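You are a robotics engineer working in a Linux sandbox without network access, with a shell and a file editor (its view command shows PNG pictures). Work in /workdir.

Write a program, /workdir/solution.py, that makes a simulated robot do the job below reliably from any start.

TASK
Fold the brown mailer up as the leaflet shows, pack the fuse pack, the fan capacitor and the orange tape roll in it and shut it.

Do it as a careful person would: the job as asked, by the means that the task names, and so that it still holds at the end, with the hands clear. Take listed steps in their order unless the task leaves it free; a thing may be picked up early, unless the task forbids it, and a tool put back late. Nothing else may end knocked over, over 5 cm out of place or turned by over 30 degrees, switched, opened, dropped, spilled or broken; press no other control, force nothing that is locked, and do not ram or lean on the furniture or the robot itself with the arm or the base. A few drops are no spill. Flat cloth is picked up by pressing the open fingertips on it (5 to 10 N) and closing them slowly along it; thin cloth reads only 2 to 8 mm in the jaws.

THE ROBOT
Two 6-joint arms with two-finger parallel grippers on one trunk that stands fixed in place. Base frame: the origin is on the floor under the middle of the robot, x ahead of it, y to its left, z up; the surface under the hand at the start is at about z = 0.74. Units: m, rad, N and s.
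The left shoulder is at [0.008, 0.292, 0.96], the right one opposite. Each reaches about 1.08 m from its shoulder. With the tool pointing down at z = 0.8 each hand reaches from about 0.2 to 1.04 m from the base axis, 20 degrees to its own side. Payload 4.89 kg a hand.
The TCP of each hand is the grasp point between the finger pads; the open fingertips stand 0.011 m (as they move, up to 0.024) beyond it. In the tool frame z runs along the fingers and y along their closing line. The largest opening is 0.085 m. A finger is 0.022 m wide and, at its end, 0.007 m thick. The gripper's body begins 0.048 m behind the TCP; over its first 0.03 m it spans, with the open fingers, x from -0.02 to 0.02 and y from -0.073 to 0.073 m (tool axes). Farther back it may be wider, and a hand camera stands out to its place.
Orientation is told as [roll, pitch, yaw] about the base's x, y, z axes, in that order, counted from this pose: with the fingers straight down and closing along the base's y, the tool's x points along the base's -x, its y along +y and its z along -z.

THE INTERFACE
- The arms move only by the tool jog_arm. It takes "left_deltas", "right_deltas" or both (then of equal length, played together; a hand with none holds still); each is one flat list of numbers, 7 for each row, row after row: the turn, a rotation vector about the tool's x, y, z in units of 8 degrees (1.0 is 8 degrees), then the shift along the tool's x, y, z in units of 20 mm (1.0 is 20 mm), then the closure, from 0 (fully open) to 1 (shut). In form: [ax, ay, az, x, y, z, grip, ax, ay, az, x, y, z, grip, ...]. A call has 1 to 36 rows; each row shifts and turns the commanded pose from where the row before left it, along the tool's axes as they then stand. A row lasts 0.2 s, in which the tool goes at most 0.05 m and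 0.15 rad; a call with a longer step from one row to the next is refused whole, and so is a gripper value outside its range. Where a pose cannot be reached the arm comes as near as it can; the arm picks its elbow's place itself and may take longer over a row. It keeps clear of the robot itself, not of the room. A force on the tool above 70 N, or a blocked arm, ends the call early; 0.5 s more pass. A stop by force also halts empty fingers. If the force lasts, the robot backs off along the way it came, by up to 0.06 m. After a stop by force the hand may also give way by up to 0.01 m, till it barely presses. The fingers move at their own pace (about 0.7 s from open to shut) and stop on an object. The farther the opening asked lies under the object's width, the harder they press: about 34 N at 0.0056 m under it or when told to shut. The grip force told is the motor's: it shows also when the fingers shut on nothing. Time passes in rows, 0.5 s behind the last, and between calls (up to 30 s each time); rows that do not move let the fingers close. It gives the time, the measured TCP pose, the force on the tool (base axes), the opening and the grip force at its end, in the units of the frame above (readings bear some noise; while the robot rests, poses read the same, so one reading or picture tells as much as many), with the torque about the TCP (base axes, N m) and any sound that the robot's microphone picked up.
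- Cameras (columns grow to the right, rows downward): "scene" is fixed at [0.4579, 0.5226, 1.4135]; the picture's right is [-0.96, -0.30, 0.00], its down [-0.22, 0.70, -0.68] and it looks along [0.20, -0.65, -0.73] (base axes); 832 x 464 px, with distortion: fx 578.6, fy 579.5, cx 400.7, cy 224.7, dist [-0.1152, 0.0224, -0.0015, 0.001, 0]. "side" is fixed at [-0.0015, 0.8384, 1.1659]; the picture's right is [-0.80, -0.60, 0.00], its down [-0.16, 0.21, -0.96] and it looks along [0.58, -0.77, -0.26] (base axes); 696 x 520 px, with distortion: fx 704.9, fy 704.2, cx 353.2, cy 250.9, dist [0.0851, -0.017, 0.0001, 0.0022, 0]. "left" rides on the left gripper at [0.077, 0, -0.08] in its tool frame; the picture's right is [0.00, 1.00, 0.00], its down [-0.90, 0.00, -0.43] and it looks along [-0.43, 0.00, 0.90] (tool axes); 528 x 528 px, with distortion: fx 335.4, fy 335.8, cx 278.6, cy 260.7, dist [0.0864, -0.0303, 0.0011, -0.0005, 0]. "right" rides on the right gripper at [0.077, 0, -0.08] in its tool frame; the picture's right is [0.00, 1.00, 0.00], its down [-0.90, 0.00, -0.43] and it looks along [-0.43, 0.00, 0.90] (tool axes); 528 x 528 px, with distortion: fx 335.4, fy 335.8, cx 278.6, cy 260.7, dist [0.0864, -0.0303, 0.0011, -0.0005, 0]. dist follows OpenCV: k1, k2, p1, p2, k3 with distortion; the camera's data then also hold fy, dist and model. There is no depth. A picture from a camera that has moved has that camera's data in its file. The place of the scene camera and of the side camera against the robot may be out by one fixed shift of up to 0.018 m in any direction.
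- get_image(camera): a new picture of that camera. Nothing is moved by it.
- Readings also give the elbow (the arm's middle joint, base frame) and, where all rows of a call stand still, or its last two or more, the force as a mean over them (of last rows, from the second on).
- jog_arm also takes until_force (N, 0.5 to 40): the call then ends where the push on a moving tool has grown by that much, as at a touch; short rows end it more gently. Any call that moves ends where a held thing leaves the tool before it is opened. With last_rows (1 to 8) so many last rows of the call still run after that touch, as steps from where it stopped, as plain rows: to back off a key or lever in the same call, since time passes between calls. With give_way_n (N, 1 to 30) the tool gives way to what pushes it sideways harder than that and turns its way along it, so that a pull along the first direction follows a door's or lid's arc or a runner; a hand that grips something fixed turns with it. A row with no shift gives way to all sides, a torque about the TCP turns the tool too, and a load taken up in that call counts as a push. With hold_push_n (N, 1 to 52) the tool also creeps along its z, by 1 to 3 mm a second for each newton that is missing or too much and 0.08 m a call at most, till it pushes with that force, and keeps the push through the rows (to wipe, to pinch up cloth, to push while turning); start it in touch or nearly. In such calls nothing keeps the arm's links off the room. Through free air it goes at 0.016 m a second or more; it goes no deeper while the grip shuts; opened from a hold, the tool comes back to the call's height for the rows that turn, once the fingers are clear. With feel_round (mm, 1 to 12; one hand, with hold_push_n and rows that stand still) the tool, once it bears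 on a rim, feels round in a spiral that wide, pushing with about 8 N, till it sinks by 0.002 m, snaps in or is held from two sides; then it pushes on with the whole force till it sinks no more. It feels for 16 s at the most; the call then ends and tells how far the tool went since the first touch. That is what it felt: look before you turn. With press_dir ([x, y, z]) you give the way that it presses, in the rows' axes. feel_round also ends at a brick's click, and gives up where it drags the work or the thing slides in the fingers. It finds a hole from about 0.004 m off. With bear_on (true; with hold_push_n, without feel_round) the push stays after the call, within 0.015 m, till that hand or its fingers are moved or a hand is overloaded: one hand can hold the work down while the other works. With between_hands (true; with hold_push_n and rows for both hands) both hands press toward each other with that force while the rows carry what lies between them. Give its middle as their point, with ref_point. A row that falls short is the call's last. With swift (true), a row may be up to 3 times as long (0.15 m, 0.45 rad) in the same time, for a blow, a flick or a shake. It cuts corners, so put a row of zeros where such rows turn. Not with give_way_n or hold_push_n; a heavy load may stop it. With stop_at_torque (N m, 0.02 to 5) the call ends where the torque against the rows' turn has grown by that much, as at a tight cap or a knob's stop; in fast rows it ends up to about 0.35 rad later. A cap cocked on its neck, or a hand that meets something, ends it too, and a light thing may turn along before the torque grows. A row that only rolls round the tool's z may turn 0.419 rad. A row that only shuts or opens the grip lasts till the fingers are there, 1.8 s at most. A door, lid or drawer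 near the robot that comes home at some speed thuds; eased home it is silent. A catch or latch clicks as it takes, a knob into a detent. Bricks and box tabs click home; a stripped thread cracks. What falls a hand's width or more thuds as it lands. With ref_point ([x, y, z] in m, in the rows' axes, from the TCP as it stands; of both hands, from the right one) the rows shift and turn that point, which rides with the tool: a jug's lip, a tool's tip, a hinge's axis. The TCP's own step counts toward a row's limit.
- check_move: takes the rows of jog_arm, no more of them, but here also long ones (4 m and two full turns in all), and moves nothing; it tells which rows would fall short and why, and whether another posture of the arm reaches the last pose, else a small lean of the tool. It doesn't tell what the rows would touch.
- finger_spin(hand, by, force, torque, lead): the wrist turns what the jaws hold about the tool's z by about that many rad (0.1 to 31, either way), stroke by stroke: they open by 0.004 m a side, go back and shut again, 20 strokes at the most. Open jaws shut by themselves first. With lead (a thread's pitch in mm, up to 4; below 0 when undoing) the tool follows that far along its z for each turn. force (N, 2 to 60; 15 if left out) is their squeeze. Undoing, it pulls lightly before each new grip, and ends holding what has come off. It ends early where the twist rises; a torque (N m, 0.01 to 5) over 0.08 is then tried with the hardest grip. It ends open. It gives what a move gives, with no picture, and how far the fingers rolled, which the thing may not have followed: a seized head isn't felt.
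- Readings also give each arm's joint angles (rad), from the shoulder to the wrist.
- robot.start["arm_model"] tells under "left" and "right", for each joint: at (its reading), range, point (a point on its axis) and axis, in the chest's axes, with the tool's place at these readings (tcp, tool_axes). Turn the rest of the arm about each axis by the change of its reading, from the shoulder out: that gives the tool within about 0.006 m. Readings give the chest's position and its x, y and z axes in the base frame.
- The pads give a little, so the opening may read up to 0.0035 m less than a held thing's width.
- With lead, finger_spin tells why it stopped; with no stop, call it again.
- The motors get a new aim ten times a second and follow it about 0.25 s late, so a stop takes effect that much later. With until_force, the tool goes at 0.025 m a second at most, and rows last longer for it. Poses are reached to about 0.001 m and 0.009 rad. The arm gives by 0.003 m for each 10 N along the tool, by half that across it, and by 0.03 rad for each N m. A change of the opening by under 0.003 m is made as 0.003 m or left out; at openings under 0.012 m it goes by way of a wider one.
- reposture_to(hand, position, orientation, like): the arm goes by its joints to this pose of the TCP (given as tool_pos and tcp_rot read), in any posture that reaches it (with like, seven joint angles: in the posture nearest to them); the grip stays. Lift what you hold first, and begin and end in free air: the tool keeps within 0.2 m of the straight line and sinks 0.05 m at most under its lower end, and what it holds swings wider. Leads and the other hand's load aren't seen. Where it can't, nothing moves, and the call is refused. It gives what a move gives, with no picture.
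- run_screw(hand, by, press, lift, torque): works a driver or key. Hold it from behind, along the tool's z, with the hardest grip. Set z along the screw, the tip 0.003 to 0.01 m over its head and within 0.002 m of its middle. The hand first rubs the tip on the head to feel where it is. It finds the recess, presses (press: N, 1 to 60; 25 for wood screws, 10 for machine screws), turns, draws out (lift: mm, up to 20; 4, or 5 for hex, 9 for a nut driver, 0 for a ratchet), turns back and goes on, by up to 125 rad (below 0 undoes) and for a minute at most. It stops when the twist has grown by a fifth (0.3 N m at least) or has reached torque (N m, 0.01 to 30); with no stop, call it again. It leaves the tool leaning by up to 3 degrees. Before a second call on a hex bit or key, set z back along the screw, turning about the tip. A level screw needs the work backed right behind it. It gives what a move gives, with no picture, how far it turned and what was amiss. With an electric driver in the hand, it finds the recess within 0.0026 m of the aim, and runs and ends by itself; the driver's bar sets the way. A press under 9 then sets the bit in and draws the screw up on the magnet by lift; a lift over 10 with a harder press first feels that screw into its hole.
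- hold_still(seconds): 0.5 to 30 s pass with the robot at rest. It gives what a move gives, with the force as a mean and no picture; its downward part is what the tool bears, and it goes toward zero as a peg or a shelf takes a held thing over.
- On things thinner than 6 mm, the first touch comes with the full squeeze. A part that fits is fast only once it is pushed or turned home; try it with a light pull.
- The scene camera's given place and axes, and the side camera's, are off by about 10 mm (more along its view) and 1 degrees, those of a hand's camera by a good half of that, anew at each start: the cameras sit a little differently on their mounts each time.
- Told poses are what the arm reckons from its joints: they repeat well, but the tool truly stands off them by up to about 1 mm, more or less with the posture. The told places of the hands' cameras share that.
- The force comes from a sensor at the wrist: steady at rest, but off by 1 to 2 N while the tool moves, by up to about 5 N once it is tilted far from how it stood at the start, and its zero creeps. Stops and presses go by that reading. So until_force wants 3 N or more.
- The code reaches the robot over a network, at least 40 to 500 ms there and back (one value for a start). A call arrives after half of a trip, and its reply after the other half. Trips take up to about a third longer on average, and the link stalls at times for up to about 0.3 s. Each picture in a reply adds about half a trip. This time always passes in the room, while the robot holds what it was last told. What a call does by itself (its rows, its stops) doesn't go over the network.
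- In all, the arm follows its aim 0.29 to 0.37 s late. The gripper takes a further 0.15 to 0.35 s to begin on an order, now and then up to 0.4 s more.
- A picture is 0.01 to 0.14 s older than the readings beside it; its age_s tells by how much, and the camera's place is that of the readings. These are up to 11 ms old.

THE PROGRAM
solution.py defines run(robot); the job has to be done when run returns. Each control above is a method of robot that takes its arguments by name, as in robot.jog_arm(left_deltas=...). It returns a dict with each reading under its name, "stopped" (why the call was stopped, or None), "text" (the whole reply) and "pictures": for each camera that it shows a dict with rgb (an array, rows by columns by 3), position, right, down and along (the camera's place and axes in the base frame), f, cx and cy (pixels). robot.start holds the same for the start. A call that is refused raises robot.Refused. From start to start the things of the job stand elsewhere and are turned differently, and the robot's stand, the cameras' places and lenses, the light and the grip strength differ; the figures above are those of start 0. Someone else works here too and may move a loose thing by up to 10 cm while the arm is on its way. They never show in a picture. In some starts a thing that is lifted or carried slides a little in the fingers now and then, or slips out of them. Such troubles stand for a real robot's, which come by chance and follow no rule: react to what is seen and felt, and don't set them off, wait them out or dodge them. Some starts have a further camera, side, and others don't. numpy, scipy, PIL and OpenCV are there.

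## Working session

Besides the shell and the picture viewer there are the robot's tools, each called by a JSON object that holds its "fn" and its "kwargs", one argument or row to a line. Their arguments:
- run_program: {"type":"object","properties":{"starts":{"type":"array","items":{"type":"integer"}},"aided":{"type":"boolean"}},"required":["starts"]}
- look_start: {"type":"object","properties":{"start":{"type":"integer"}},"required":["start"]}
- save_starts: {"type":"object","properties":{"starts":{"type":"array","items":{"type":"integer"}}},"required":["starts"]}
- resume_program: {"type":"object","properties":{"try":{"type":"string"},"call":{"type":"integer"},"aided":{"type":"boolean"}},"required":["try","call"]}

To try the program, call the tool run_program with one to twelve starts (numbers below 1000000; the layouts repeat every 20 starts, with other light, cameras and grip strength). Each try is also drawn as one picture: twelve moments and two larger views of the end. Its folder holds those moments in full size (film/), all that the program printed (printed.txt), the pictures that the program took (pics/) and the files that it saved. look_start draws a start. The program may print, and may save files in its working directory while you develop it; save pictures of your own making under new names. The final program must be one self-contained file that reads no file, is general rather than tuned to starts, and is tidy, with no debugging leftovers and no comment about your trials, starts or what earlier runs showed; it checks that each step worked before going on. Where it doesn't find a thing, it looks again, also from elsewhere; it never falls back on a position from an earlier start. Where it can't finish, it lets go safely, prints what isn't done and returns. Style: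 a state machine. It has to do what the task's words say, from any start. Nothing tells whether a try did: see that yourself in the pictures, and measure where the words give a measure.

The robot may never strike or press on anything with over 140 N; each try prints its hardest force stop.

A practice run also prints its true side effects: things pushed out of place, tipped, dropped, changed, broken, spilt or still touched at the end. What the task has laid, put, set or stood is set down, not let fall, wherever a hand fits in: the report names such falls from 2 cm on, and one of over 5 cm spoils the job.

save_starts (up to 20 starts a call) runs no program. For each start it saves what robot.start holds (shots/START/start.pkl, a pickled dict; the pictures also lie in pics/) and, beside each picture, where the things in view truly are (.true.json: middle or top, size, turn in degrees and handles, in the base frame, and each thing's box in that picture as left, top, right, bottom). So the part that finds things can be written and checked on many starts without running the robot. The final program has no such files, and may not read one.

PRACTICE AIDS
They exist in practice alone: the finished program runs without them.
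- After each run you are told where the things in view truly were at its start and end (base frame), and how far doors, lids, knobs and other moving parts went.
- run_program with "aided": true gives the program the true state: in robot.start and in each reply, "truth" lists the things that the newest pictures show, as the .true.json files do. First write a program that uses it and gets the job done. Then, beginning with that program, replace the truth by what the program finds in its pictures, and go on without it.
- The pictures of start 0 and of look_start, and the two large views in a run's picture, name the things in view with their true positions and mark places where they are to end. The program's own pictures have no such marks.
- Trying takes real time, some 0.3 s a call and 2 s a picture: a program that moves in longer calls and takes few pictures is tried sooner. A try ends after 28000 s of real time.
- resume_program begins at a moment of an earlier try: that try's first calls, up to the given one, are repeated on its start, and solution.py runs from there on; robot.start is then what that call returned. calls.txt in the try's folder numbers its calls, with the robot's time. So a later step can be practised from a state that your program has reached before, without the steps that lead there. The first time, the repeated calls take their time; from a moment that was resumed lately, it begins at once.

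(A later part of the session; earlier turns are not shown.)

View /workdir/v.png

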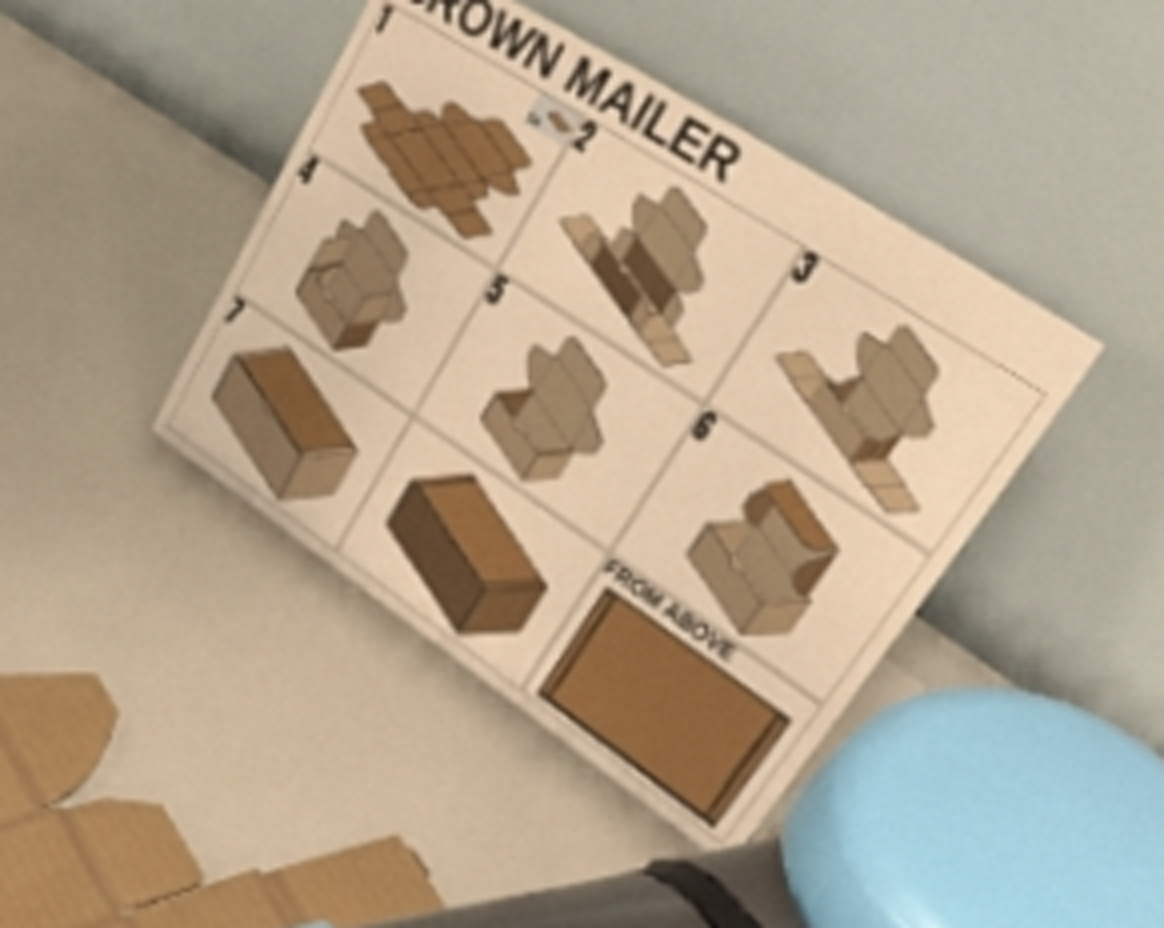

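```bash
cd /workdir; cat > tab2.py <<'E'
import json,glob,numpy as np,pickle,collections
acc=collections.defaultdict(list)
for i in range(20):
    th={}
    for f in glob.glob(f'shots/{i}/pics/*.true.json'):
        for t in json.load(open(f))['things']: th[t['name']]=t
    m=th['brown mailer']; c=np.array(m['centre']); a=np.radians(m['yaw'])
    R=np.array([[np.cos(a),-np.sin(a),0],[np.sin(a),np.cos(a),0],[0,0,1]])
    for n,t in th.items():
        if n=='mailer leaflet': print(i,t)
        if n.startswith('brown mailer ') and 'pivot' in t:
            acc[n].append(np.r_[(np.array(t['centre'])-c)@R,(np.array(t['pivot'])-c)@R,np.array(t['axis'])@R, (np.array(t['handles'][0])-c)@R if 'handles' in t else [0,0,0],t['shut_open'],t['now']])
np.set_printoptions(precision=4,suppress=True,linewidth=200)
for n in sorted(acc):
    a=np.array(acc[n]); m=a.mean(0); print(n[13:].ljust(18),len(a),'c',m[:3],'piv',m[3:6],'ax',m[6:9].round(2),'h',m[9:12],m[12:],a[:,:6].std(0).max().round(4))
E
python3 tab2.py
```

```text
3 {'name': 'mailer leaflet', 'centre': [0.956, 0.023, 0.873], 'size': [0.42, 0.193, 0.265], 'yaw': -94.0, 'tilt': 0, 'foot_top_z': [0.74, 1.005], 'box': [-6, 329, 254, 545]}
9 {'name': 'mailer leaflet', 'centre': [1.011, 0.194, 0.873], 'size': [0.42, 0.193, 0.265], 'yaw': -102.0, 'tilt': 0, 'foot_top_z': [0.74, 1.005], 'box': [-6, 313, 345, 545]}
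back wall          17 c [-0.0004  0.0907  0.    ] piv [-0.0001  0.0541  0.    ] ax [1. 0. 0.] h [0. 0. 0.] [90.  0.  0.] 0.0006
front wall         15 c [ 0.0003 -0.0902  0.    ] piv [ 0.0001 -0.054   0.    ] ax [-1. -0.  0.] h [0. 0. 0.] [90.  0.  0.] 0.0008
left back ear      15 c [-0.1141  0.0889  0.    ] piv [-0.0901  0.091   0.    ] ax [-0.  1.  0.] h [-0.1322  0.085   0.    ] [90.  0.  0.] 0.0009
left front ear     14 c [-0.1139 -0.0893  0.    ] piv [-0.0897 -0.0915  0.    ] ax [-0.  1.  0.] h [-0.1317 -0.0854  0.    ] [90.  0.  0.] 0.001
left inner wall    15 c [-0.209  -0.0005  0.    ] piv [-0.173  -0.0005  0.    ] ax [-0.  1.  0.] h [-0.2374 -0.0005  0.    ] [90.  0.  0.] 0.0015
left lid wing      15 c [-0.1093  0.1787  0.    ] piv [-0.0823  0.1776  0.    ] ax [-0.  1.  0.] h [-0.1384  0.188   0.    ] [90.  0.  0.] 0.0012
left outer wall    17 c [-0.13   -0.0003  0.    ] piv [-0.0932 -0.0001  0.    ] ax [-0.  1.  0.] h [0. 0. 0.] [90.  0.  0.] 0.0011
left wall top      15 c [-0.1698 -0.0004  0.    ] piv [-0.1662 -0.0005  0.    ] ax [-0.  1.  0.] h [0. 0. 0.] [90.  0.  0.] 0.0013
lid                12 c [-0.0007  0.1796  0.    ] piv [-0.0004  0.1272  0.    ] ax [1. 0. 0.] h [0. 0. 0.] [90.  0.  0.] 0.0008
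right back ear     10 c [0.1137 0.0897 0.    ] piv [0.0896 0.0916 0.    ] ax [ 0. -1.  0.] h [0.1318 0.0855 0.    ] [90.  0.  0.] 0.0007
right front ear    15 c [ 0.1141 -0.0888  0.    ] piv [ 0.0899 -0.091   0.    ] ax [ 0. -1.  0.] h [ 0.132  -0.0848  0.    ] [90.  0.  0.] 0.0008
right inner wall   15 c [0.2091 0.0002 0.    ] piv [0.1731 0.0003 0.    ] ax [-0. -1.  0.] h [0.2374 0.0003 0.    ] [90.  0.  0.] 0.0011
right lid wing     7 c [0.1087 0.1793 0.    ] piv [0.0816 0.1781 0.    ] ax [ 0. -1.  0.] h [0.1373 0.1888 0.    ] [90.  0.  0.] 0.001
right outer wall   11 c [ 0.1301 -0.0001  0.    ] piv [0.0932 0.0001 0.    ] ax [-0. -1.  0.] h [0. 0. 0.] [90.  0.  0.] 0.0008
right wall top     13 c [0.17   0.0001 0.    ] piv [ 0.1662 -0.0001  0.    ] ax [-0. -1.  0.] h [0. 0. 0.] [90.  0.  0.] 0.0011
tuck flap          11 c [-0.001   0.2648  0.    ] piv [-0.001   0.2315  0.    ] ax [1. 0. 0.] h [-0.0011  0.2899  0.    ] [90.  0.  0.] 0.0012
```

```bash
cd /workdir; python3 -c "
import cv2, numpy as np
ims=[cv2.resize(cv2.imread(f'shots/{i}/pics/000_side.png'),(400,300)) for i in range(20)]
cv2.imwrite('v.png',np.vstack([np.hstack(ims[i*5:i*5+5]) for i in range(4)]))
import pickle
for i in range(20):
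    s=pickle.load(open(f'shots/{i}/start.pkl','rb'))
    print(i,[(c,np.round(p['position'],2).tolist(),round(p['f']),p['rgb'].shape[:2]) for c,p in s['pictures'].items() if c!='right'])
"
```

```text
0 [('scene', [0.46, 0.52, 1.41], 579, (464, 832)), ('left', [0.48, 0.08, 1.16], 335, (528, 528)), ('side', [-0.0, 0.84, 1.17], 705, (520, 696))]
1 [('scene', [0.26, -0.53, 1.58], 514, (464, 832)), ('left', [0.48, 0.09, 1.06], 335, (528, 528)), ('side', [0.12, 0.97, 1.19], 705, (520, 696))]
2 [('scene', [0.34, 0.67, 1.42], 536, (464, 832)), ('left', [0.47, 0.11, 1.1], 335, (528, 528)), ('side', [0.33, -0.78, 1.06], 637, (520, 696))]
3 [('scene', [0.26, -0.71, 1.33], 513, (464, 832)), ('left', [0.61, 0.27, 1.06], 335, (528, 528)), ('side', [-0.04, 0.98, 1.26], 705, (520, 696))]
4 [('scene', [-0.04, 0.72, 1.48], 591, (464, 832)), ('left', [0.47, 0.11, 1.16], 335, (528, 528)), ('side', [0.7, -0.88, 1.04], 555, (520, 696))]
5 [('scene', [0.02, 1.04, 2.06], 591, (464, 832)), ('left', [0.49, 0.19, 1.09], 335, (528, 528)), ('side', [0.13, -0.78, 1.26], 666, (520, 696))]
6 [('scene', [0.36, 0.58, 1.35], 502, (464, 832)), ('left', [0.54, 0.15, 1.14], 335, (528, 528)), ('side', [0.27, -0.7, 1.11], 678, (520, 696))]
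7 [('scene', [0.11, -0.21, 1.51], 539, (464, 832)), ('left', [0.56, 0.31, 1.07], 335, (528, 528)), ('side', [0.35, 0.84, 1.25], 657, (520, 696))]
8 [('scene', [1.03, -0.64, 1.56], 506, (464, 832)), ('left', [0.63, 0.25, 1.07], 335, (528, 528)), ('side', [0.39, -0.87, 1.22], 655, (520, 696))]
9 [('scene', [0.18, 1.04, 1.58], 591, (464, 832)), ('left', [0.65, 0.34, 1.07], 335, (528, 528)), ('side', [0.04, -0.88, 1.31], 705, (520, 696))]
10 [('scene', [0.25, -0.46, 1.58], 528, (464, 832)), ('left', [0.63, 0.29, 1.07], 335, (528, 528)), ('side', [0.15, 0.71, 1.2], 645, (520, 696))]
11 [('scene', [1.06, -0.49, 1.46], 478, (464, 832)), ('left', [0.53, 0.26, 1.08], 335, (528, 528)), ('side', [0.53, -0.76, 1.19], 613, (520, 696))]
12 [('scene', [0.25, -1.02, 1.53], 591, (464, 832)), ('left', [0.64, 0.26, 1.05], 335, (528, 528)), ('side', [0.18, 0.94, 1.33], 705, (520, 696))]
13 [('scene', [0.18, -1.35, 1.77], 591, (464, 832)), ('left', [0.46, 0.17, 1.14], 335, (528, 528)), ('side', [0.65, -0.92, 1.07], 599, (520, 696))]
14 [('scene', [0.98, -0.62, 1.87], 591, (464, 832)), ('left', [0.61, 0.24, 1.09], 335, (528, 528)), ('side', [0.04, 0.58, 1.23], 705, (520, 696))]
15 [('scene', [0.44, 0.72, 1.4], 469, (464, 832)), ('left', [0.47, 0.13, 1.16], 335, (528, 528)), ('side', [0.34, -0.73, 1.19], 585, (520, 696))]
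16 [('scene', [0.61, 0.64, 1.5], 551, (464, 832)), ('left', [0.54, 0.22, 1.14], 335, (528, 528)), ('side', [0.13, -0.65, 1.28], 568, (520, 696))]
17 [('scene', [0.73, -0.73, 1.51], 428, (464, 832)), ('left', [0.54, 0.15, 1.13], 335, (528, 528)), ('side', [0.11, 0.55, 1.04], 684, (520, 696))]
18 [('scene', [0.99, 0.21, 1.59], 436, (464, 832)), ('left', [0.52, 0.13, 1.15], 335, (528, 528)), ('side', [0.03, -0.71, 1.23], 682, (520, 696))]
19 [('scene', [0.48, 0.64, 1.43], 470, (464, 832)), ('left', [0.47, 0.12, 1.13], 335, (528, 528)), ('side', [0.03, -0.67, 1.17], 604, (520, 696))]
```

View /workdir/v.png

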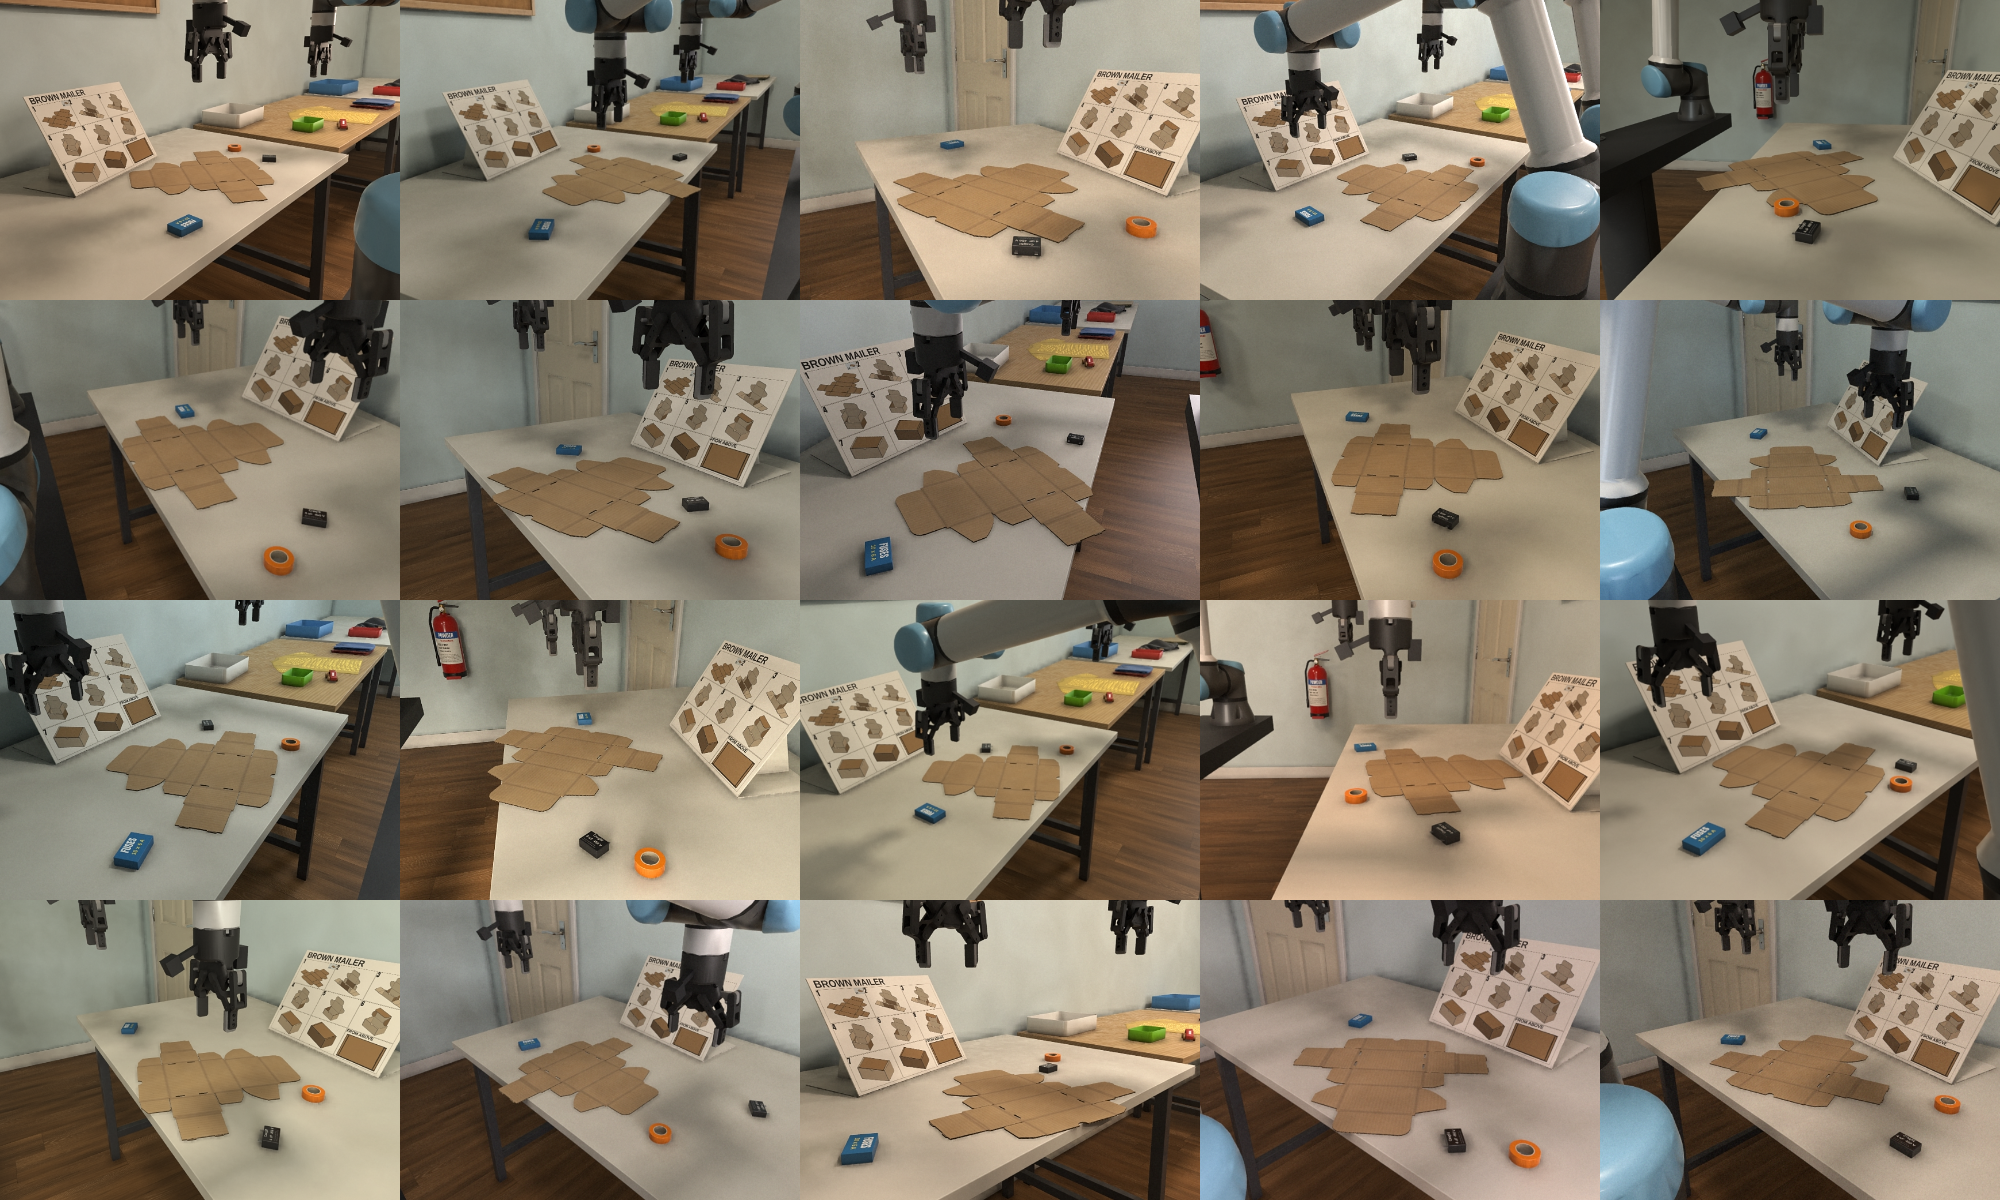

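```bash
mkdir -p /workdir/dev; cd /workdir/dev; cat > base.py <<'E'
import numpy as np, cv2, pickle, time
from scipy.spatial.transform import Rotation as Rot, Slerp
np.set_printoptions(precision=4,suppress=True,linewidth=200)
R0=np.diag([-1.,1.,-1.])
def rpy2R(r): return Rot.from_euler('xyz',r).as_matrix()@R0
def rx(d): return Rot.from_euler('x',d,degrees=True).as_matrix()
def ry(d): return Rot.from_euler('y',d,degrees=True).as_matrix()
def rz(d): return Rot.from_euler('z',d,degrees=True).as_matrix()
def rows_to(p,R,p1,R1,g,step=0.03,turn=0.13,n=None):
    rv=Rot.from_matrix(R.T@R1).as_rotvec()
    if n is None: n=max(1,int(np.ceil(max(np.linalg.norm(p1-p)/step,np.linalg.norm(rv)/turn))))
    out=[];Rc=R
    for i in range(n):
        out.append(list(rv/n/np.radians(8))+list(Rc.T@(p1-p)/n/0.02)+[g])
        Rc=Rc@Rot.from_rotvec(rv/n).as_matrix()
    return out
def pose(r,h): return np.array(r[h+'_tool_pos']),rpy2R(r[h+'_tcp_rot'])
def flat(rows): return [float(x) for r in rows for x in r]
E
cat > e1.py <<'E'
def run(robot):
    r=robot.start
    print([k for k in r], [m for m in dir(robot) if not m.startswith('_')])
    def go(h,p1,R1,g=0):
        nonlocal r
        p,R=pose(r,h); rows=rows_to(p,R,np.array(p1),R1,g)
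        t=time.time()
        r=robot.jog_arm(**{h+'_deltas':flat(rows)})
        p,R=pose(r,h)
        print('go',h,len(rows),p-p1,Rot.from_matrix(R.T@R1).as_rotvec(),r['time_s'],list(r.get('pictures',{})),time.time()-t,r['stopped'])
    def pic(c,n):
        t=time.time()
        q=robot.get_image(camera=c); pickle.dump(q['pictures'][c],open(n+'.pkl','wb')); print('pic',time.time()-t,q.get('time_s'),list(q),[t['name'] for t in q.get('truth',[])] if isinstance(q.get('truth'),list) else q.get('truth'))
    go('right',[0.6,-0.45,1.05],R0,1)
    print(r['text'])
    go('left',[0.58,0.0,0.98],ry(25)@R0)
    pic('left','top')
    go('left',[0.55,0.15,0.85],ry(25)@R0)
    pic('left','top2')
    go('left',[0.53,0.0,0.83],ry(25)@R0)
    pic('left','top3')
    go('left',[0.73,0.0,0.88],ry(25)@R0)
    pic('left','top4')
    go('left',[0.74,0.02,0.95],ry(-35)@R0)
    pic('left','leaf')
    pic('scene','s');pic('side','sd')
    print(robot.check_move(left_deltas=[0,0,0,0,0,-3,0]))
E
cat base.py e1.py > ../solution.py
```

```text
(no output)
```

{"fn": "run_program", "kwargs": {
  "starts": [3],
  "aided": true
}}

```text
start 3: the program ran to its end; ended at 17 s after 14 calls; force stops 0; side effects: none; picture: runs/002_start3/film.png
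truly, at the start (base frame, m): brown mailer middle [0.502, -0.002, 0.741], turned -92.0 degrees; fuse pack middle [0.675, 0.303, 0.749], turned -14.0 degrees; brown mailer inside top [0.506, -0.002, 0.743], turned -92.0 degrees; fan capacitor middle [0.686, -0.216, 0.749], turned 53.0 degrees; orange tape roll middle [0.462, -0.308, 0.749], turned -75.0 degrees; brown mailer left lid wing middle [0.684, 0.102, 0.741], turned to 0.0 degrees (shut 90.0, open 0.0); brown mailer left back ear middle [0.594, 0.109, 0.741], turned to 0.0 degrees (shut 90.0, open 0.0); brown mailer left inner wall middle [0.508, 0.207, 0.741], turned to 0.0 degrees (shut 90.0, open 0.0); brown mailer left wall top middle [0.507, 0.168, 0.741], turned to 0.0 degrees (shut 90.0, open 0.0); brown mailer left outer wall middle [0.506, 0.128, 0.741], turned to -0.0 degrees (shut 90.0, open 0.0); brown mailer lid middle [0.682, -0.007, 0.741], turned to -0.0 degrees (shut 90.0, open 0.0); brown mailer tuck flap middle [0.767, -0.01, 0.741], turned to -0.0 degrees (shut 90.0, open 0.0); brown mailer back wall middle [0.593, -0.005, 0.741], turned to -0.0 degrees (shut 90.0, open 0.0); mailer leaflet middle [0.956, 0.023, 0.873], turned -94.0 degrees; brown mailer left front ear middle [0.416, 0.114, 0.741], turned to -0.0 degrees (shut 90.0, open 0.0); brown mailer right inner wall middle [0.496, -0.211, 0.741], turned to 0.0 degrees (shut 90.0, open 0.0)
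truly, at the end (base frame, m): brown mailer middle [0.502, -0.002, 0.741], turned -92.0 degrees; fuse pack middle [0.675, 0.303, 0.749], turned -14.0 degrees; brown mailer inside top [0.506, -0.002, 0.743], turned -92.0 degrees; fan capacitor middle [0.686, -0.216, 0.749], turned 53.0 degrees; orange tape roll middle [0.462, -0.308, 0.749], turned -75.0 degrees; brown mailer tuck flap middle [0.767, -0.01, 0.741], turned to -0.0 degrees (shut 90.0, open 0.0); brown mailer lid middle [0.682, -0.007, 0.741], turned to -0.0 degrees (shut 90.0, open 0.0); brown mailer left lid wing middle [0.684, 0.102, 0.741], turned to 0.0 degrees (shut 90.0, open 0.0); mailer leaflet middle [0.956, 0.023, 0.873], turned -94.0 degrees; brown mailer back wall middle [0.593, -0.005, 0.741], turned to -0.0 degrees (shut 90.0, open 0.0); brown mailer right lid wing middle [0.678, -0.116, 0.741], turned to 0.0 degrees (shut 90.0, open 0.0); brown mailer left back ear middle [0.594, 0.109, 0.741], turned to 0.0 degrees (shut 90.0, open 0.0); brown mailer right back ear middle [0.588, -0.119, 0.741], turned to 0.0 degrees (shut 90.0, open 0.0); brown mailer left outer wall middle [0.506, 0.128, 0.741], turned to -0.0 degrees (shut 90.0, open 0.0); brown mailer left wall top middle [0.507, 0.168, 0.741], turned to 0.0 degrees (shut 90.0, open 0.0); brown mailer right outer wall middle [0.499, -0.132, 0.741], turned to -0.0 degrees (shut 90.0, open 0.0)
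truly, parts that move: brown mailer left lid wing turns from 90 (shut) to 0 (open) degrees: 0 at the start, 0 to 0 on the way, 0 at the end; brown mailer left back ear turns from 90 (shut) to 0 (open) degrees: 0 at the start, 0 to 0 on the way, 0 at the end; brown mailer left inner wall turns from 90 (shut) to 0 (open) degrees: 0 at the start, 0 to 0 on the way, 0 at the end; brown mailer left wall top turns from 90 (shut) to 0 (open) degrees: 0 at the start, 0 to 0 on the way, 0 at the end; brown mailer left outer wall turns from 90 (shut) to 0 (open) degrees: -0 at the start, -0 to -0 on the way, -0 at the end; brown mailer lid turns from 90 (shut) to 0 (open) degrees: -0 at the start, -0 to -0 on the way, -0 at the end; brown mailer tuck flap turns from 90 (shut) to 0 (open) degrees: -0 at the start, -0 to -0 on the way, -0 at the end; brown mailer back wall turns from 90 (shut) to 0 (open) degrees: -0 at the start, -0 to -0 on the way, -0 at the end
r', 'centre': [0.686, -0.216, 0.749], 'size': [0.047, 0.04, 0.018], 'yaw': 53.0, 'tilt': 0, 'foot_top_z': [0.74, 0.758]}, {'name': 'orange tape roll', 'centre': [0.462, -0.308, 0.749], 'size': [0.052, 0.052, 0.018], 'yaw': -75.0, 'tilt': 0, 'foot_top_z': [0.74, 0.758]}, {'name': 'brown mailer tuck flap', 'centre': [0.767, -0.01, 0.741], 'handles': [[0.792, -0.01, 0.741]], 'moves': 'turns', 'axis': [-0.03, -1.0, 0.0], 'pivot': [0.734, -0.009, 0.741], 'now': -0.0, 'shut_open': [90.0, 0.0]}, {'name': 'brown mailer lid', 'centre': [0.682, -0.007, 0.741], 'moves': 'turns', 'axis': [-0.03, -1.0, 0.0], 'pivot': [0.629, -0.006, 0.741], 'now': -0.0, 'shut_open': [90.0, 0.0]}, {'name': 'brown mailer left lid wing', 'centre': [0.684, 0.102, 0.741], 'handles': [[0.694, 0.13, 0.741]], 'moves': 'turns', 'axis': [1.0, -0.03, 0.0], 'pivot':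 [0.682, 0.075, 0.741], 'now': 0.0, 'shut_open': [90.0, 0.0]}, {'name': 'mailer leaflet', 'centre': [0.956, 0.023, 0.873], 'size': [0.42, 0.193, 0.265], 'yaw': -94.0, 'tilt': 0, 'foot_top_z': [0.74, 1.005]}, {'name': 'brown mailer back wall', 'centre': [0.593, -0.005, 0.741], 'moves': 'turns', 'axis': [-0.03, -1.0, 0.0], 'pivot': [0.556, -0.004, 0.741], 'now': -0.0, 'shut_open': [90.0, 0.0]}, {'name': 'brown mailer right lid wing', 'centre': [0.678, -0.116, 0.741], 'handles': [[0.687, -0.145, 0.741]], 'moves': 'turns', 'axis': [-1.0, 0.03, 0.0], 'pivot': [0.678, -0.089, 0.741], 'now': 0.0, 'shut_open': [90.0, 0.0]}, {'name': 'brown mailer left back ear', 'centre': [0.594, 0.109, 0.741], 'handles': [[0.591, 0.127, 0.741]], 'moves': 'turns', 'axis': [1.0, -0.03, 0.0], 'pivot': [0.596, 0.085, 0.741], 'now': 0.0, 'shut_open': [90.0, 0.0]}, {'name': 'brown mailer right back ear', 'centre': [0.588, -0.119, 0.741], 'handles': [[0.584, -0.137, 0.741]], 'moves': 'turns', 'axis': [-1.0, 0.03, 0.0], 'pivot': [0.591, -0.095, 0.741], 'now': 0.0, 'shut_open': [90.0, 0.0]}, {'name': 'brown mailer left outer wall', 'centre': [0.506, 0.128, 0.741], 'moves': 'turns', 'axis': [1.0, -0.03, 0.0], 'pivot': [0.505, 0.091, 0.741], 'now': -0.0, 'shut_open': [90.0, 0.0]}, {'name': 'brown mailer left wall top', 'centre': [0.507, 0.168, 0.741], 'moves': 'turns', 'axis': [1.0, -0.03, 0.0], 'pivot': [0.507, 0.164, 0.741], 'now': 0.0, 'shut_open': [90.0, 0.0]}, {'name': 'brown mailer right outer wall', 'centre': [0.499, -0.132, 0.741], 'moves': 'turns', 'axis': [-1.0, 0.03, 0.0], 'pivot': [0.5, -0.096, 0.741], 'now': -0.0, 'shut_open': [90.0, 0.0]}], 'pictures': {}}
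```

```bash
cd /workdir/runs/002_start3; ls . pics film; cut -c1-330 printed.txt | head -60; cat calls.txt | cut -c1-200
```

```text
.:
calls.txt
film
film.png
leaf.pkl
pics
printed.txt
s.pkl
sd.pkl
solution.py
top.pkl
top2.pkl
top3.pkl
top4.pkl

film:
00_0s.png
01_0s.png
02_7s.png
03_7s.png
04_7s.png
05_13s.png
06_13s.png
07_16s.png
08_16s.png
09_16s.png
10_17s.png
11_17s.png

pics:
000_left.json
000_left.png
000_right.json
000_right.png
000_scene.json
000_scene.png
000_side.json
000_side.png
003_left.json
003_left.png
006_left.json
006_left.png
008_left.json
008_left.png
010_left.json
010_left.png
013_left.json
013_left.png
014_scene.json
014_scene.png
015_side.json
015_side.png
['stopped', 'text', 'time_s', 'left_tool_pos', 'left_tcp_rot', 'left_ft_force', 'left_torque', 'left_width', 'left_grasp_force', 'left_joint angles', 'left_elbow', 'right_tool_pos', 'right_tcp_rot', 'right_ft_force', 'right_torque', 'right_width', 'right_grasp_force', 'right_joint angles', 'right_elbow', 'chest position', 'chest
go right 5 [-0.0002 -0.0001  0.0002] [0.002 0.003 0.002] 1.8 [] 1.0088865756988525 None
time_s: 1.8
left_tool_pos: [0.69, 0.2694, 0.9755]
left_tcp_rot: [0.0, 0.0, 0.002]
left_ft_force: [-0.3, 0.2, -0.3]
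left_torque: [-0.03, -0.05, 0.01]
left_width: 0.0853
left_grasp_force: 0.1
left_joint angles: [0.026, 0.4, 0.0, 1.52, 1.92, 1.571, 0.028]
left_elbow: [0.225, 0.409, 1.352]
right_tool_pos: [0.5998, -0.4501, 1.0502]
right_tcp_rot: [0.002, -0.003, 0.002]
right_ft_force: [0.8, 0.3, -0.2]
right_torque: [-0.03, 0.13, 0.0]
right_width: 0.0
right_grasp_force: 17.9
right_joint angles: [-0.307, 0.098, 0.0, 1.707, 1.808, 1.569, -0.309]
right_elbow: [0.1019, -0.4261, 1.3832]
right joints allow a turn about the tool's z of: [3.316, -2.618]
chest position: [-0.0, -0.0003, 0.9599]
chest axes: [[1.0, -0.0001, 0.0], [0.0001, 1.0, 0.0], [0.0, 0.0, 1.0]]
go left 10 [-0.0006  0.      0.0001] [0.003  0.0023 0.    ] 4.7 [] 1.720796823501587 None
pic 0.6407644748687744 None ['stopped', 'text', 'taken', 'truth', 'pictures'] ['brown mailer', 'fuse pack', 'brown mailer inside', 'fan capacitor', 'orange tape roll', 'brown mailer back wall', 'brown mailer lid', 'brown mailer left back ear', 'brown mailer right back ear', 'brown mailer left lid wing', 'brown mailer left outer 
go left 7 [-0.0004  0.0005 -0.0001] [-0.002  -0.0017  0.    ] 7.3 [] 1.5041816234588623 None
pic 0.8264367580413818 None ['stopped', 'text', 'taken', 'truth', 'pictures'] ['brown mailer', 'fuse pack', 'brown mailer inside', 'fan capacitor', 'orange tape roll', 'brown mailer left wall top', 'brown mailer left outer wall', 'brown mailer left back ear', 'brown mailer left inner wall', 'brown mailer left front ear', 'brown 
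go left 6 [-0.0006 -0.0009  0.0002] [ 0.0028 -0.0017 -0.0018] 9.7 [] 1.3425638675689697 None
pic 0.7428731918334961 None ['stopped', 'text', 'taken', 'truth', 'pictures'] ['brown mailer', 'fuse pack', 'brown mailer inside', 'fan capacitor', 'orange tape roll', 'brown mailer back wall', 'brown mailer front wall', 'brown mailer left back ear', 'brown mailer left outer wall', 'brown mailer right back ear', 'brown mailer ri
go left 7 [ 0.0006  0.0012 -0.0003] [ 0.     -0.0017  0.    ] 12.3 [] 1.4217865467071533 None
pic 0.6264002323150635 None ['stopped', 'text', 'taken', 'truth', 'pictures'] ['brown mailer', 'fuse pack', 'brown mailer inside', 'fan capacitor', 'orange tape roll', 'brown mailer tuck flap', 'brown mailer lid', 'brown mailer left lid wing', 'brown mailer right lid wing', 'brown mailer back wall', 'brown mailer left back ear',
go left 9 [-0.0005  0.      0.001 ] [-0.0018  0.0041  0.0016] 15.3 [] 1.875030279159546 None
pic 0.5954086780548096 None ['stopped', 'text', 'taken', 'truth', 'pictures'] ['brown mailer', 'fuse pack', 'brown mailer inside', 'fan capacitor', 'orange tape roll', 'brown mailer tuck flap', 'brown mailer lid', 'brown mailer left lid wing', 'mailer leaflet', 'brown mailer back wall', 'brown mailer right lid wing', 'brown mail
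pic 0.735466480255127 None ['stopped', 'text', 'taken', 'truth', 'pictures'] ['brown mailer', 'fuse pack', 'brown mailer inside', 'fan capacitor', 'orange tape roll', 'brown mailer tuck flap', 'brown mailer lid', 'brown mailer left lid wing', 'mailer leaflet', 'brown mailer back wall', 'brown mailer right lid wing', 'brown maile
pic 0.9337654113769531 None ['stopped', 'text', 'taken', 'truth', 'pictures'] ['brown mailer', 'fuse pack', 'brown mailer inside', 'fan capacitor', 'orange tape roll', 'brown mailer tuck flap', 'brown mailer lid', 'brown mailer left lid wing', 'mailer leaflet', 'brown mailer back wall', 'brown mailer right lid wing', 'brown mail
{'stopped': None, 'text': 'every row is in reach', 'every row is in reach': '', 'truth': [{'name': 'brown mailer', 'centre': [0.502, -0.002, 0.741], 'size': [0.186, 0.108, 0.003], 'yaw': -92.0, 'tilt': 0, 'foot_top_z': [0.74, 0.743]}, {'name': 'fuse pack', 'centre': [0.675, 0.303, 0.749], 'size': [0.07, 0.045, 0.018], 'yaw': -14
1 1.8 s jog_arm
2 4.7 s jog_arm
3 4.9 s get_image
4 7.3 s jog_arm
5 7.5 s get_image
6 9.7 s jog_arm
7 9.9 s get_image
8 12.3 s jog_arm
9 12.5 s get_image
10 15.3 s jog_arm
11 15.5 s get_image
12 15.9 s get_image
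13 16.2 s get_image
14 16.6 s check_move
```

```bash
cd /workdir/runs/002_start3; python3 -c "
import cv2, numpy as np
ims=[cv2.imread(f'pics/{i:03d}_left.png') for i in (3,6,8,10,13)]
ims.append(cv2.resize(cv2.imread('pics/014_scene.png')[:,200:664],(528,528)))
cv2.imwrite('/workdir/v.png',np.vstack([np.hstack(ims[:3]),np.hstack(ims[3:])]))
"
```

```text
(no output)
```

View /workdir/v.png

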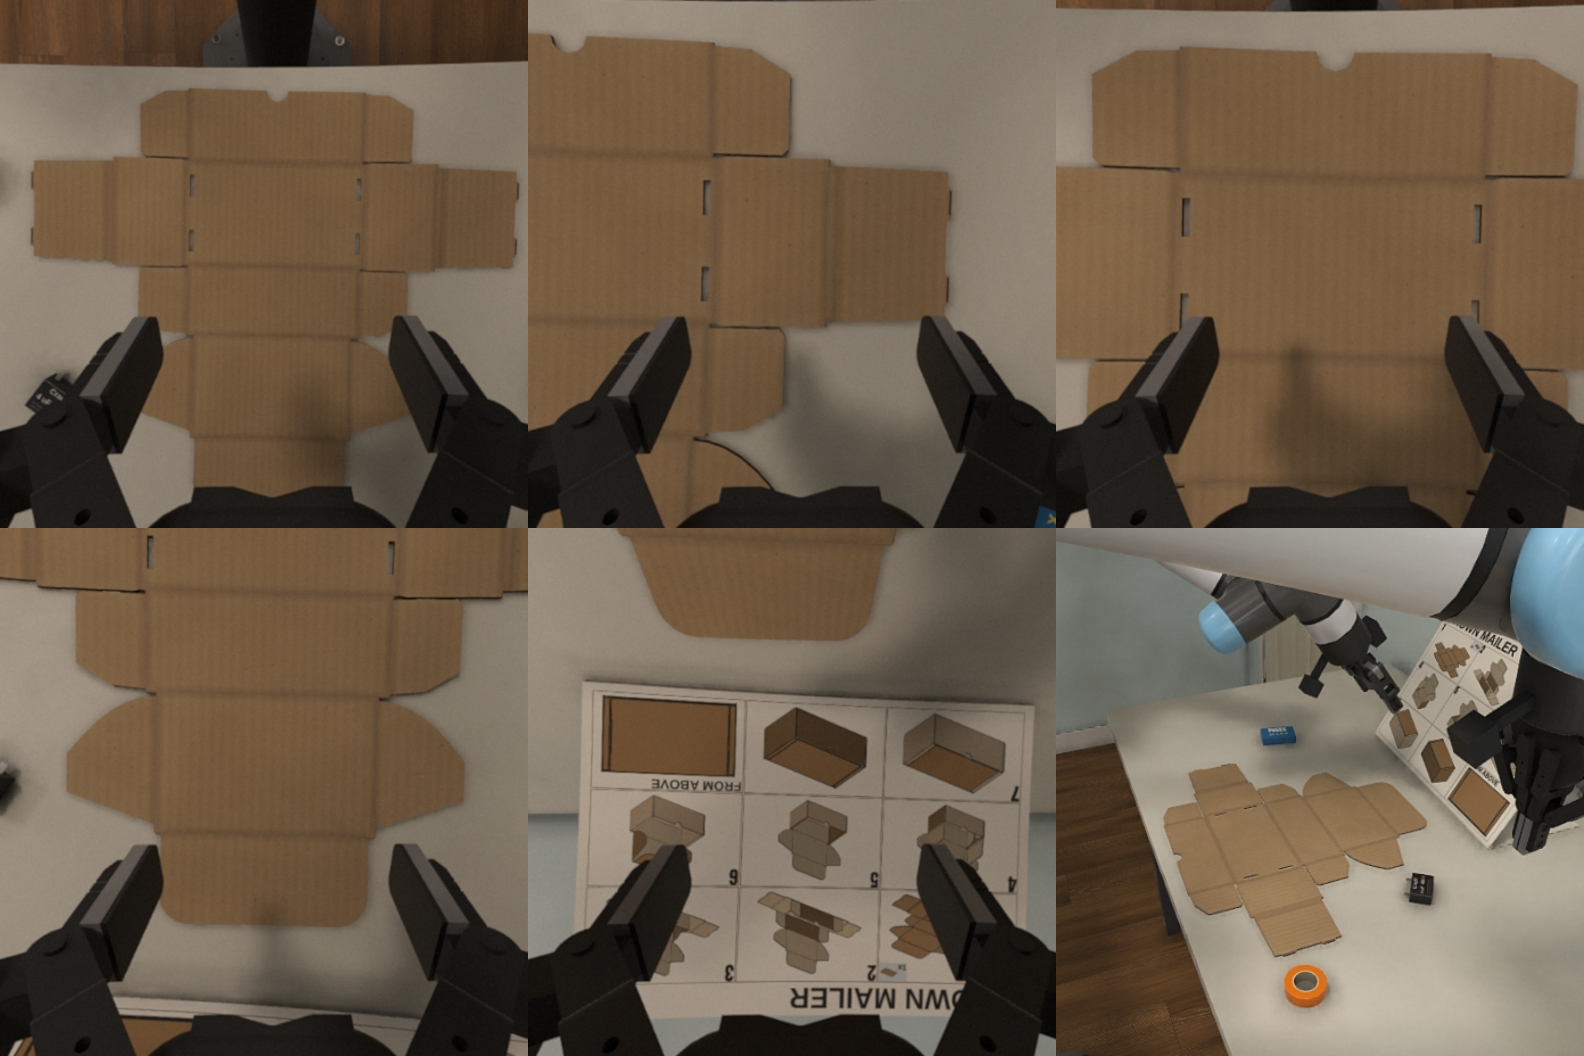

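```bash
cd /workdir/dev; cat > vis.py <<'E'
import numpy as np, cv2, pickle
def proj(p,P):
    P=np.asarray(P,float); d=P-np.array(p['position'])
    z=d@np.array(p['along']); x=d@np.array(p['right'])/z; y=d@np.array(p['down'])/z
    k1,k2,p1,p2,k3=p['dist']; r2=x*x+y*y; s=1+k1*r2+k2*r2*r2+k3*r2**3
    u=p['f']*(x*s+2*p1*x*y+p2*(r2+2*x*x))+p['cx']; v=p['fy']*(y*s+p1*(r2+2*y*y)+2*p2*x*y)+p['cy']
    bad=(z<0.01)|(r2>2.0)
    return np.stack([np.where(bad,-1e4,u),np.where(bad,-1e4,v)],-1)
def rect(p,o,ex,ey,xr,yr,res):
    X,Y=np.meshgrid(np.arange(xr[0],xr[1],res),np.arange(yr[1],yr[0],-res))
    uv=proj(p,np.array(o)+X[...,None]*np.array(ex)+Y[...,None]*np.array(ey)).astype(np.float32)
    return cv2.remap(np.ascontiguousarray(p['rgb'][...,::-1]),uv[...,0],uv[...,1],cv2.INTER_CUBIC)
E
cat > r1.py <<'E'
from vis import *
a=np.radians(-91.7); ex=[np.cos(a),np.sin(a),0]; ey=[-np.sin(a),np.cos(a),0]
D='../runs/002_start3/'
def grid(im,xr,yr,res):
    for x in np.arange(np.ceil(xr[0]*100),xr[1]*100):
        u=int(round((x/100-xr[0])/res)); 
        for y in np.arange(np.ceil(yr[0]*100),yr[1]*100):
            v=int(round((yr[1]-y/100)/res)); cv2.circle(im,(u,v),1 if (x%5 or y%5) else 3,(255,255,0),-1)
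        if x%5==0: cv2.putText(im,str(int(x*10)),(u,12),0,.45,(0,0,255),1)
    for y in np.arange(np.ceil(yr[0]*20),yr[1]*20): cv2.putText(im,str(int(y*50)),(0,int((yr[1]-y/20)/res)),0,.45,(0,0,255),1)
    return im
o=[0.502,-0.002,0.743]
xr=(-.26,.02);yr=(-.14,.14);res=.0004
A=grid(rect(pickle.load(open(D+'top2.pkl','rb')),o,ex,ey,xr,yr,res),xr,yr,res)
xr=(-.16,.16);yr=(.03,.31)
B=grid(rect(pickle.load(open(D+'top4.pkl','rb')),o,ex,ey,xr,yr,res),xr,yr,res)
cv2.imwrite('../v.png',np.hstack([A[:700],B[:700]]))
L=pickle.load(open(D+'leaf.pkl','rb'))['rgb'][::-1,::-1,::-1]
cv2.imwrite('../v2.png',cv2.resize(L[40:380,10:490],None,fx=2.5,fy=2.5,interpolation=cv2.INTER_CUBIC))
E
python3 r1.py
```

```text
(no output)
```

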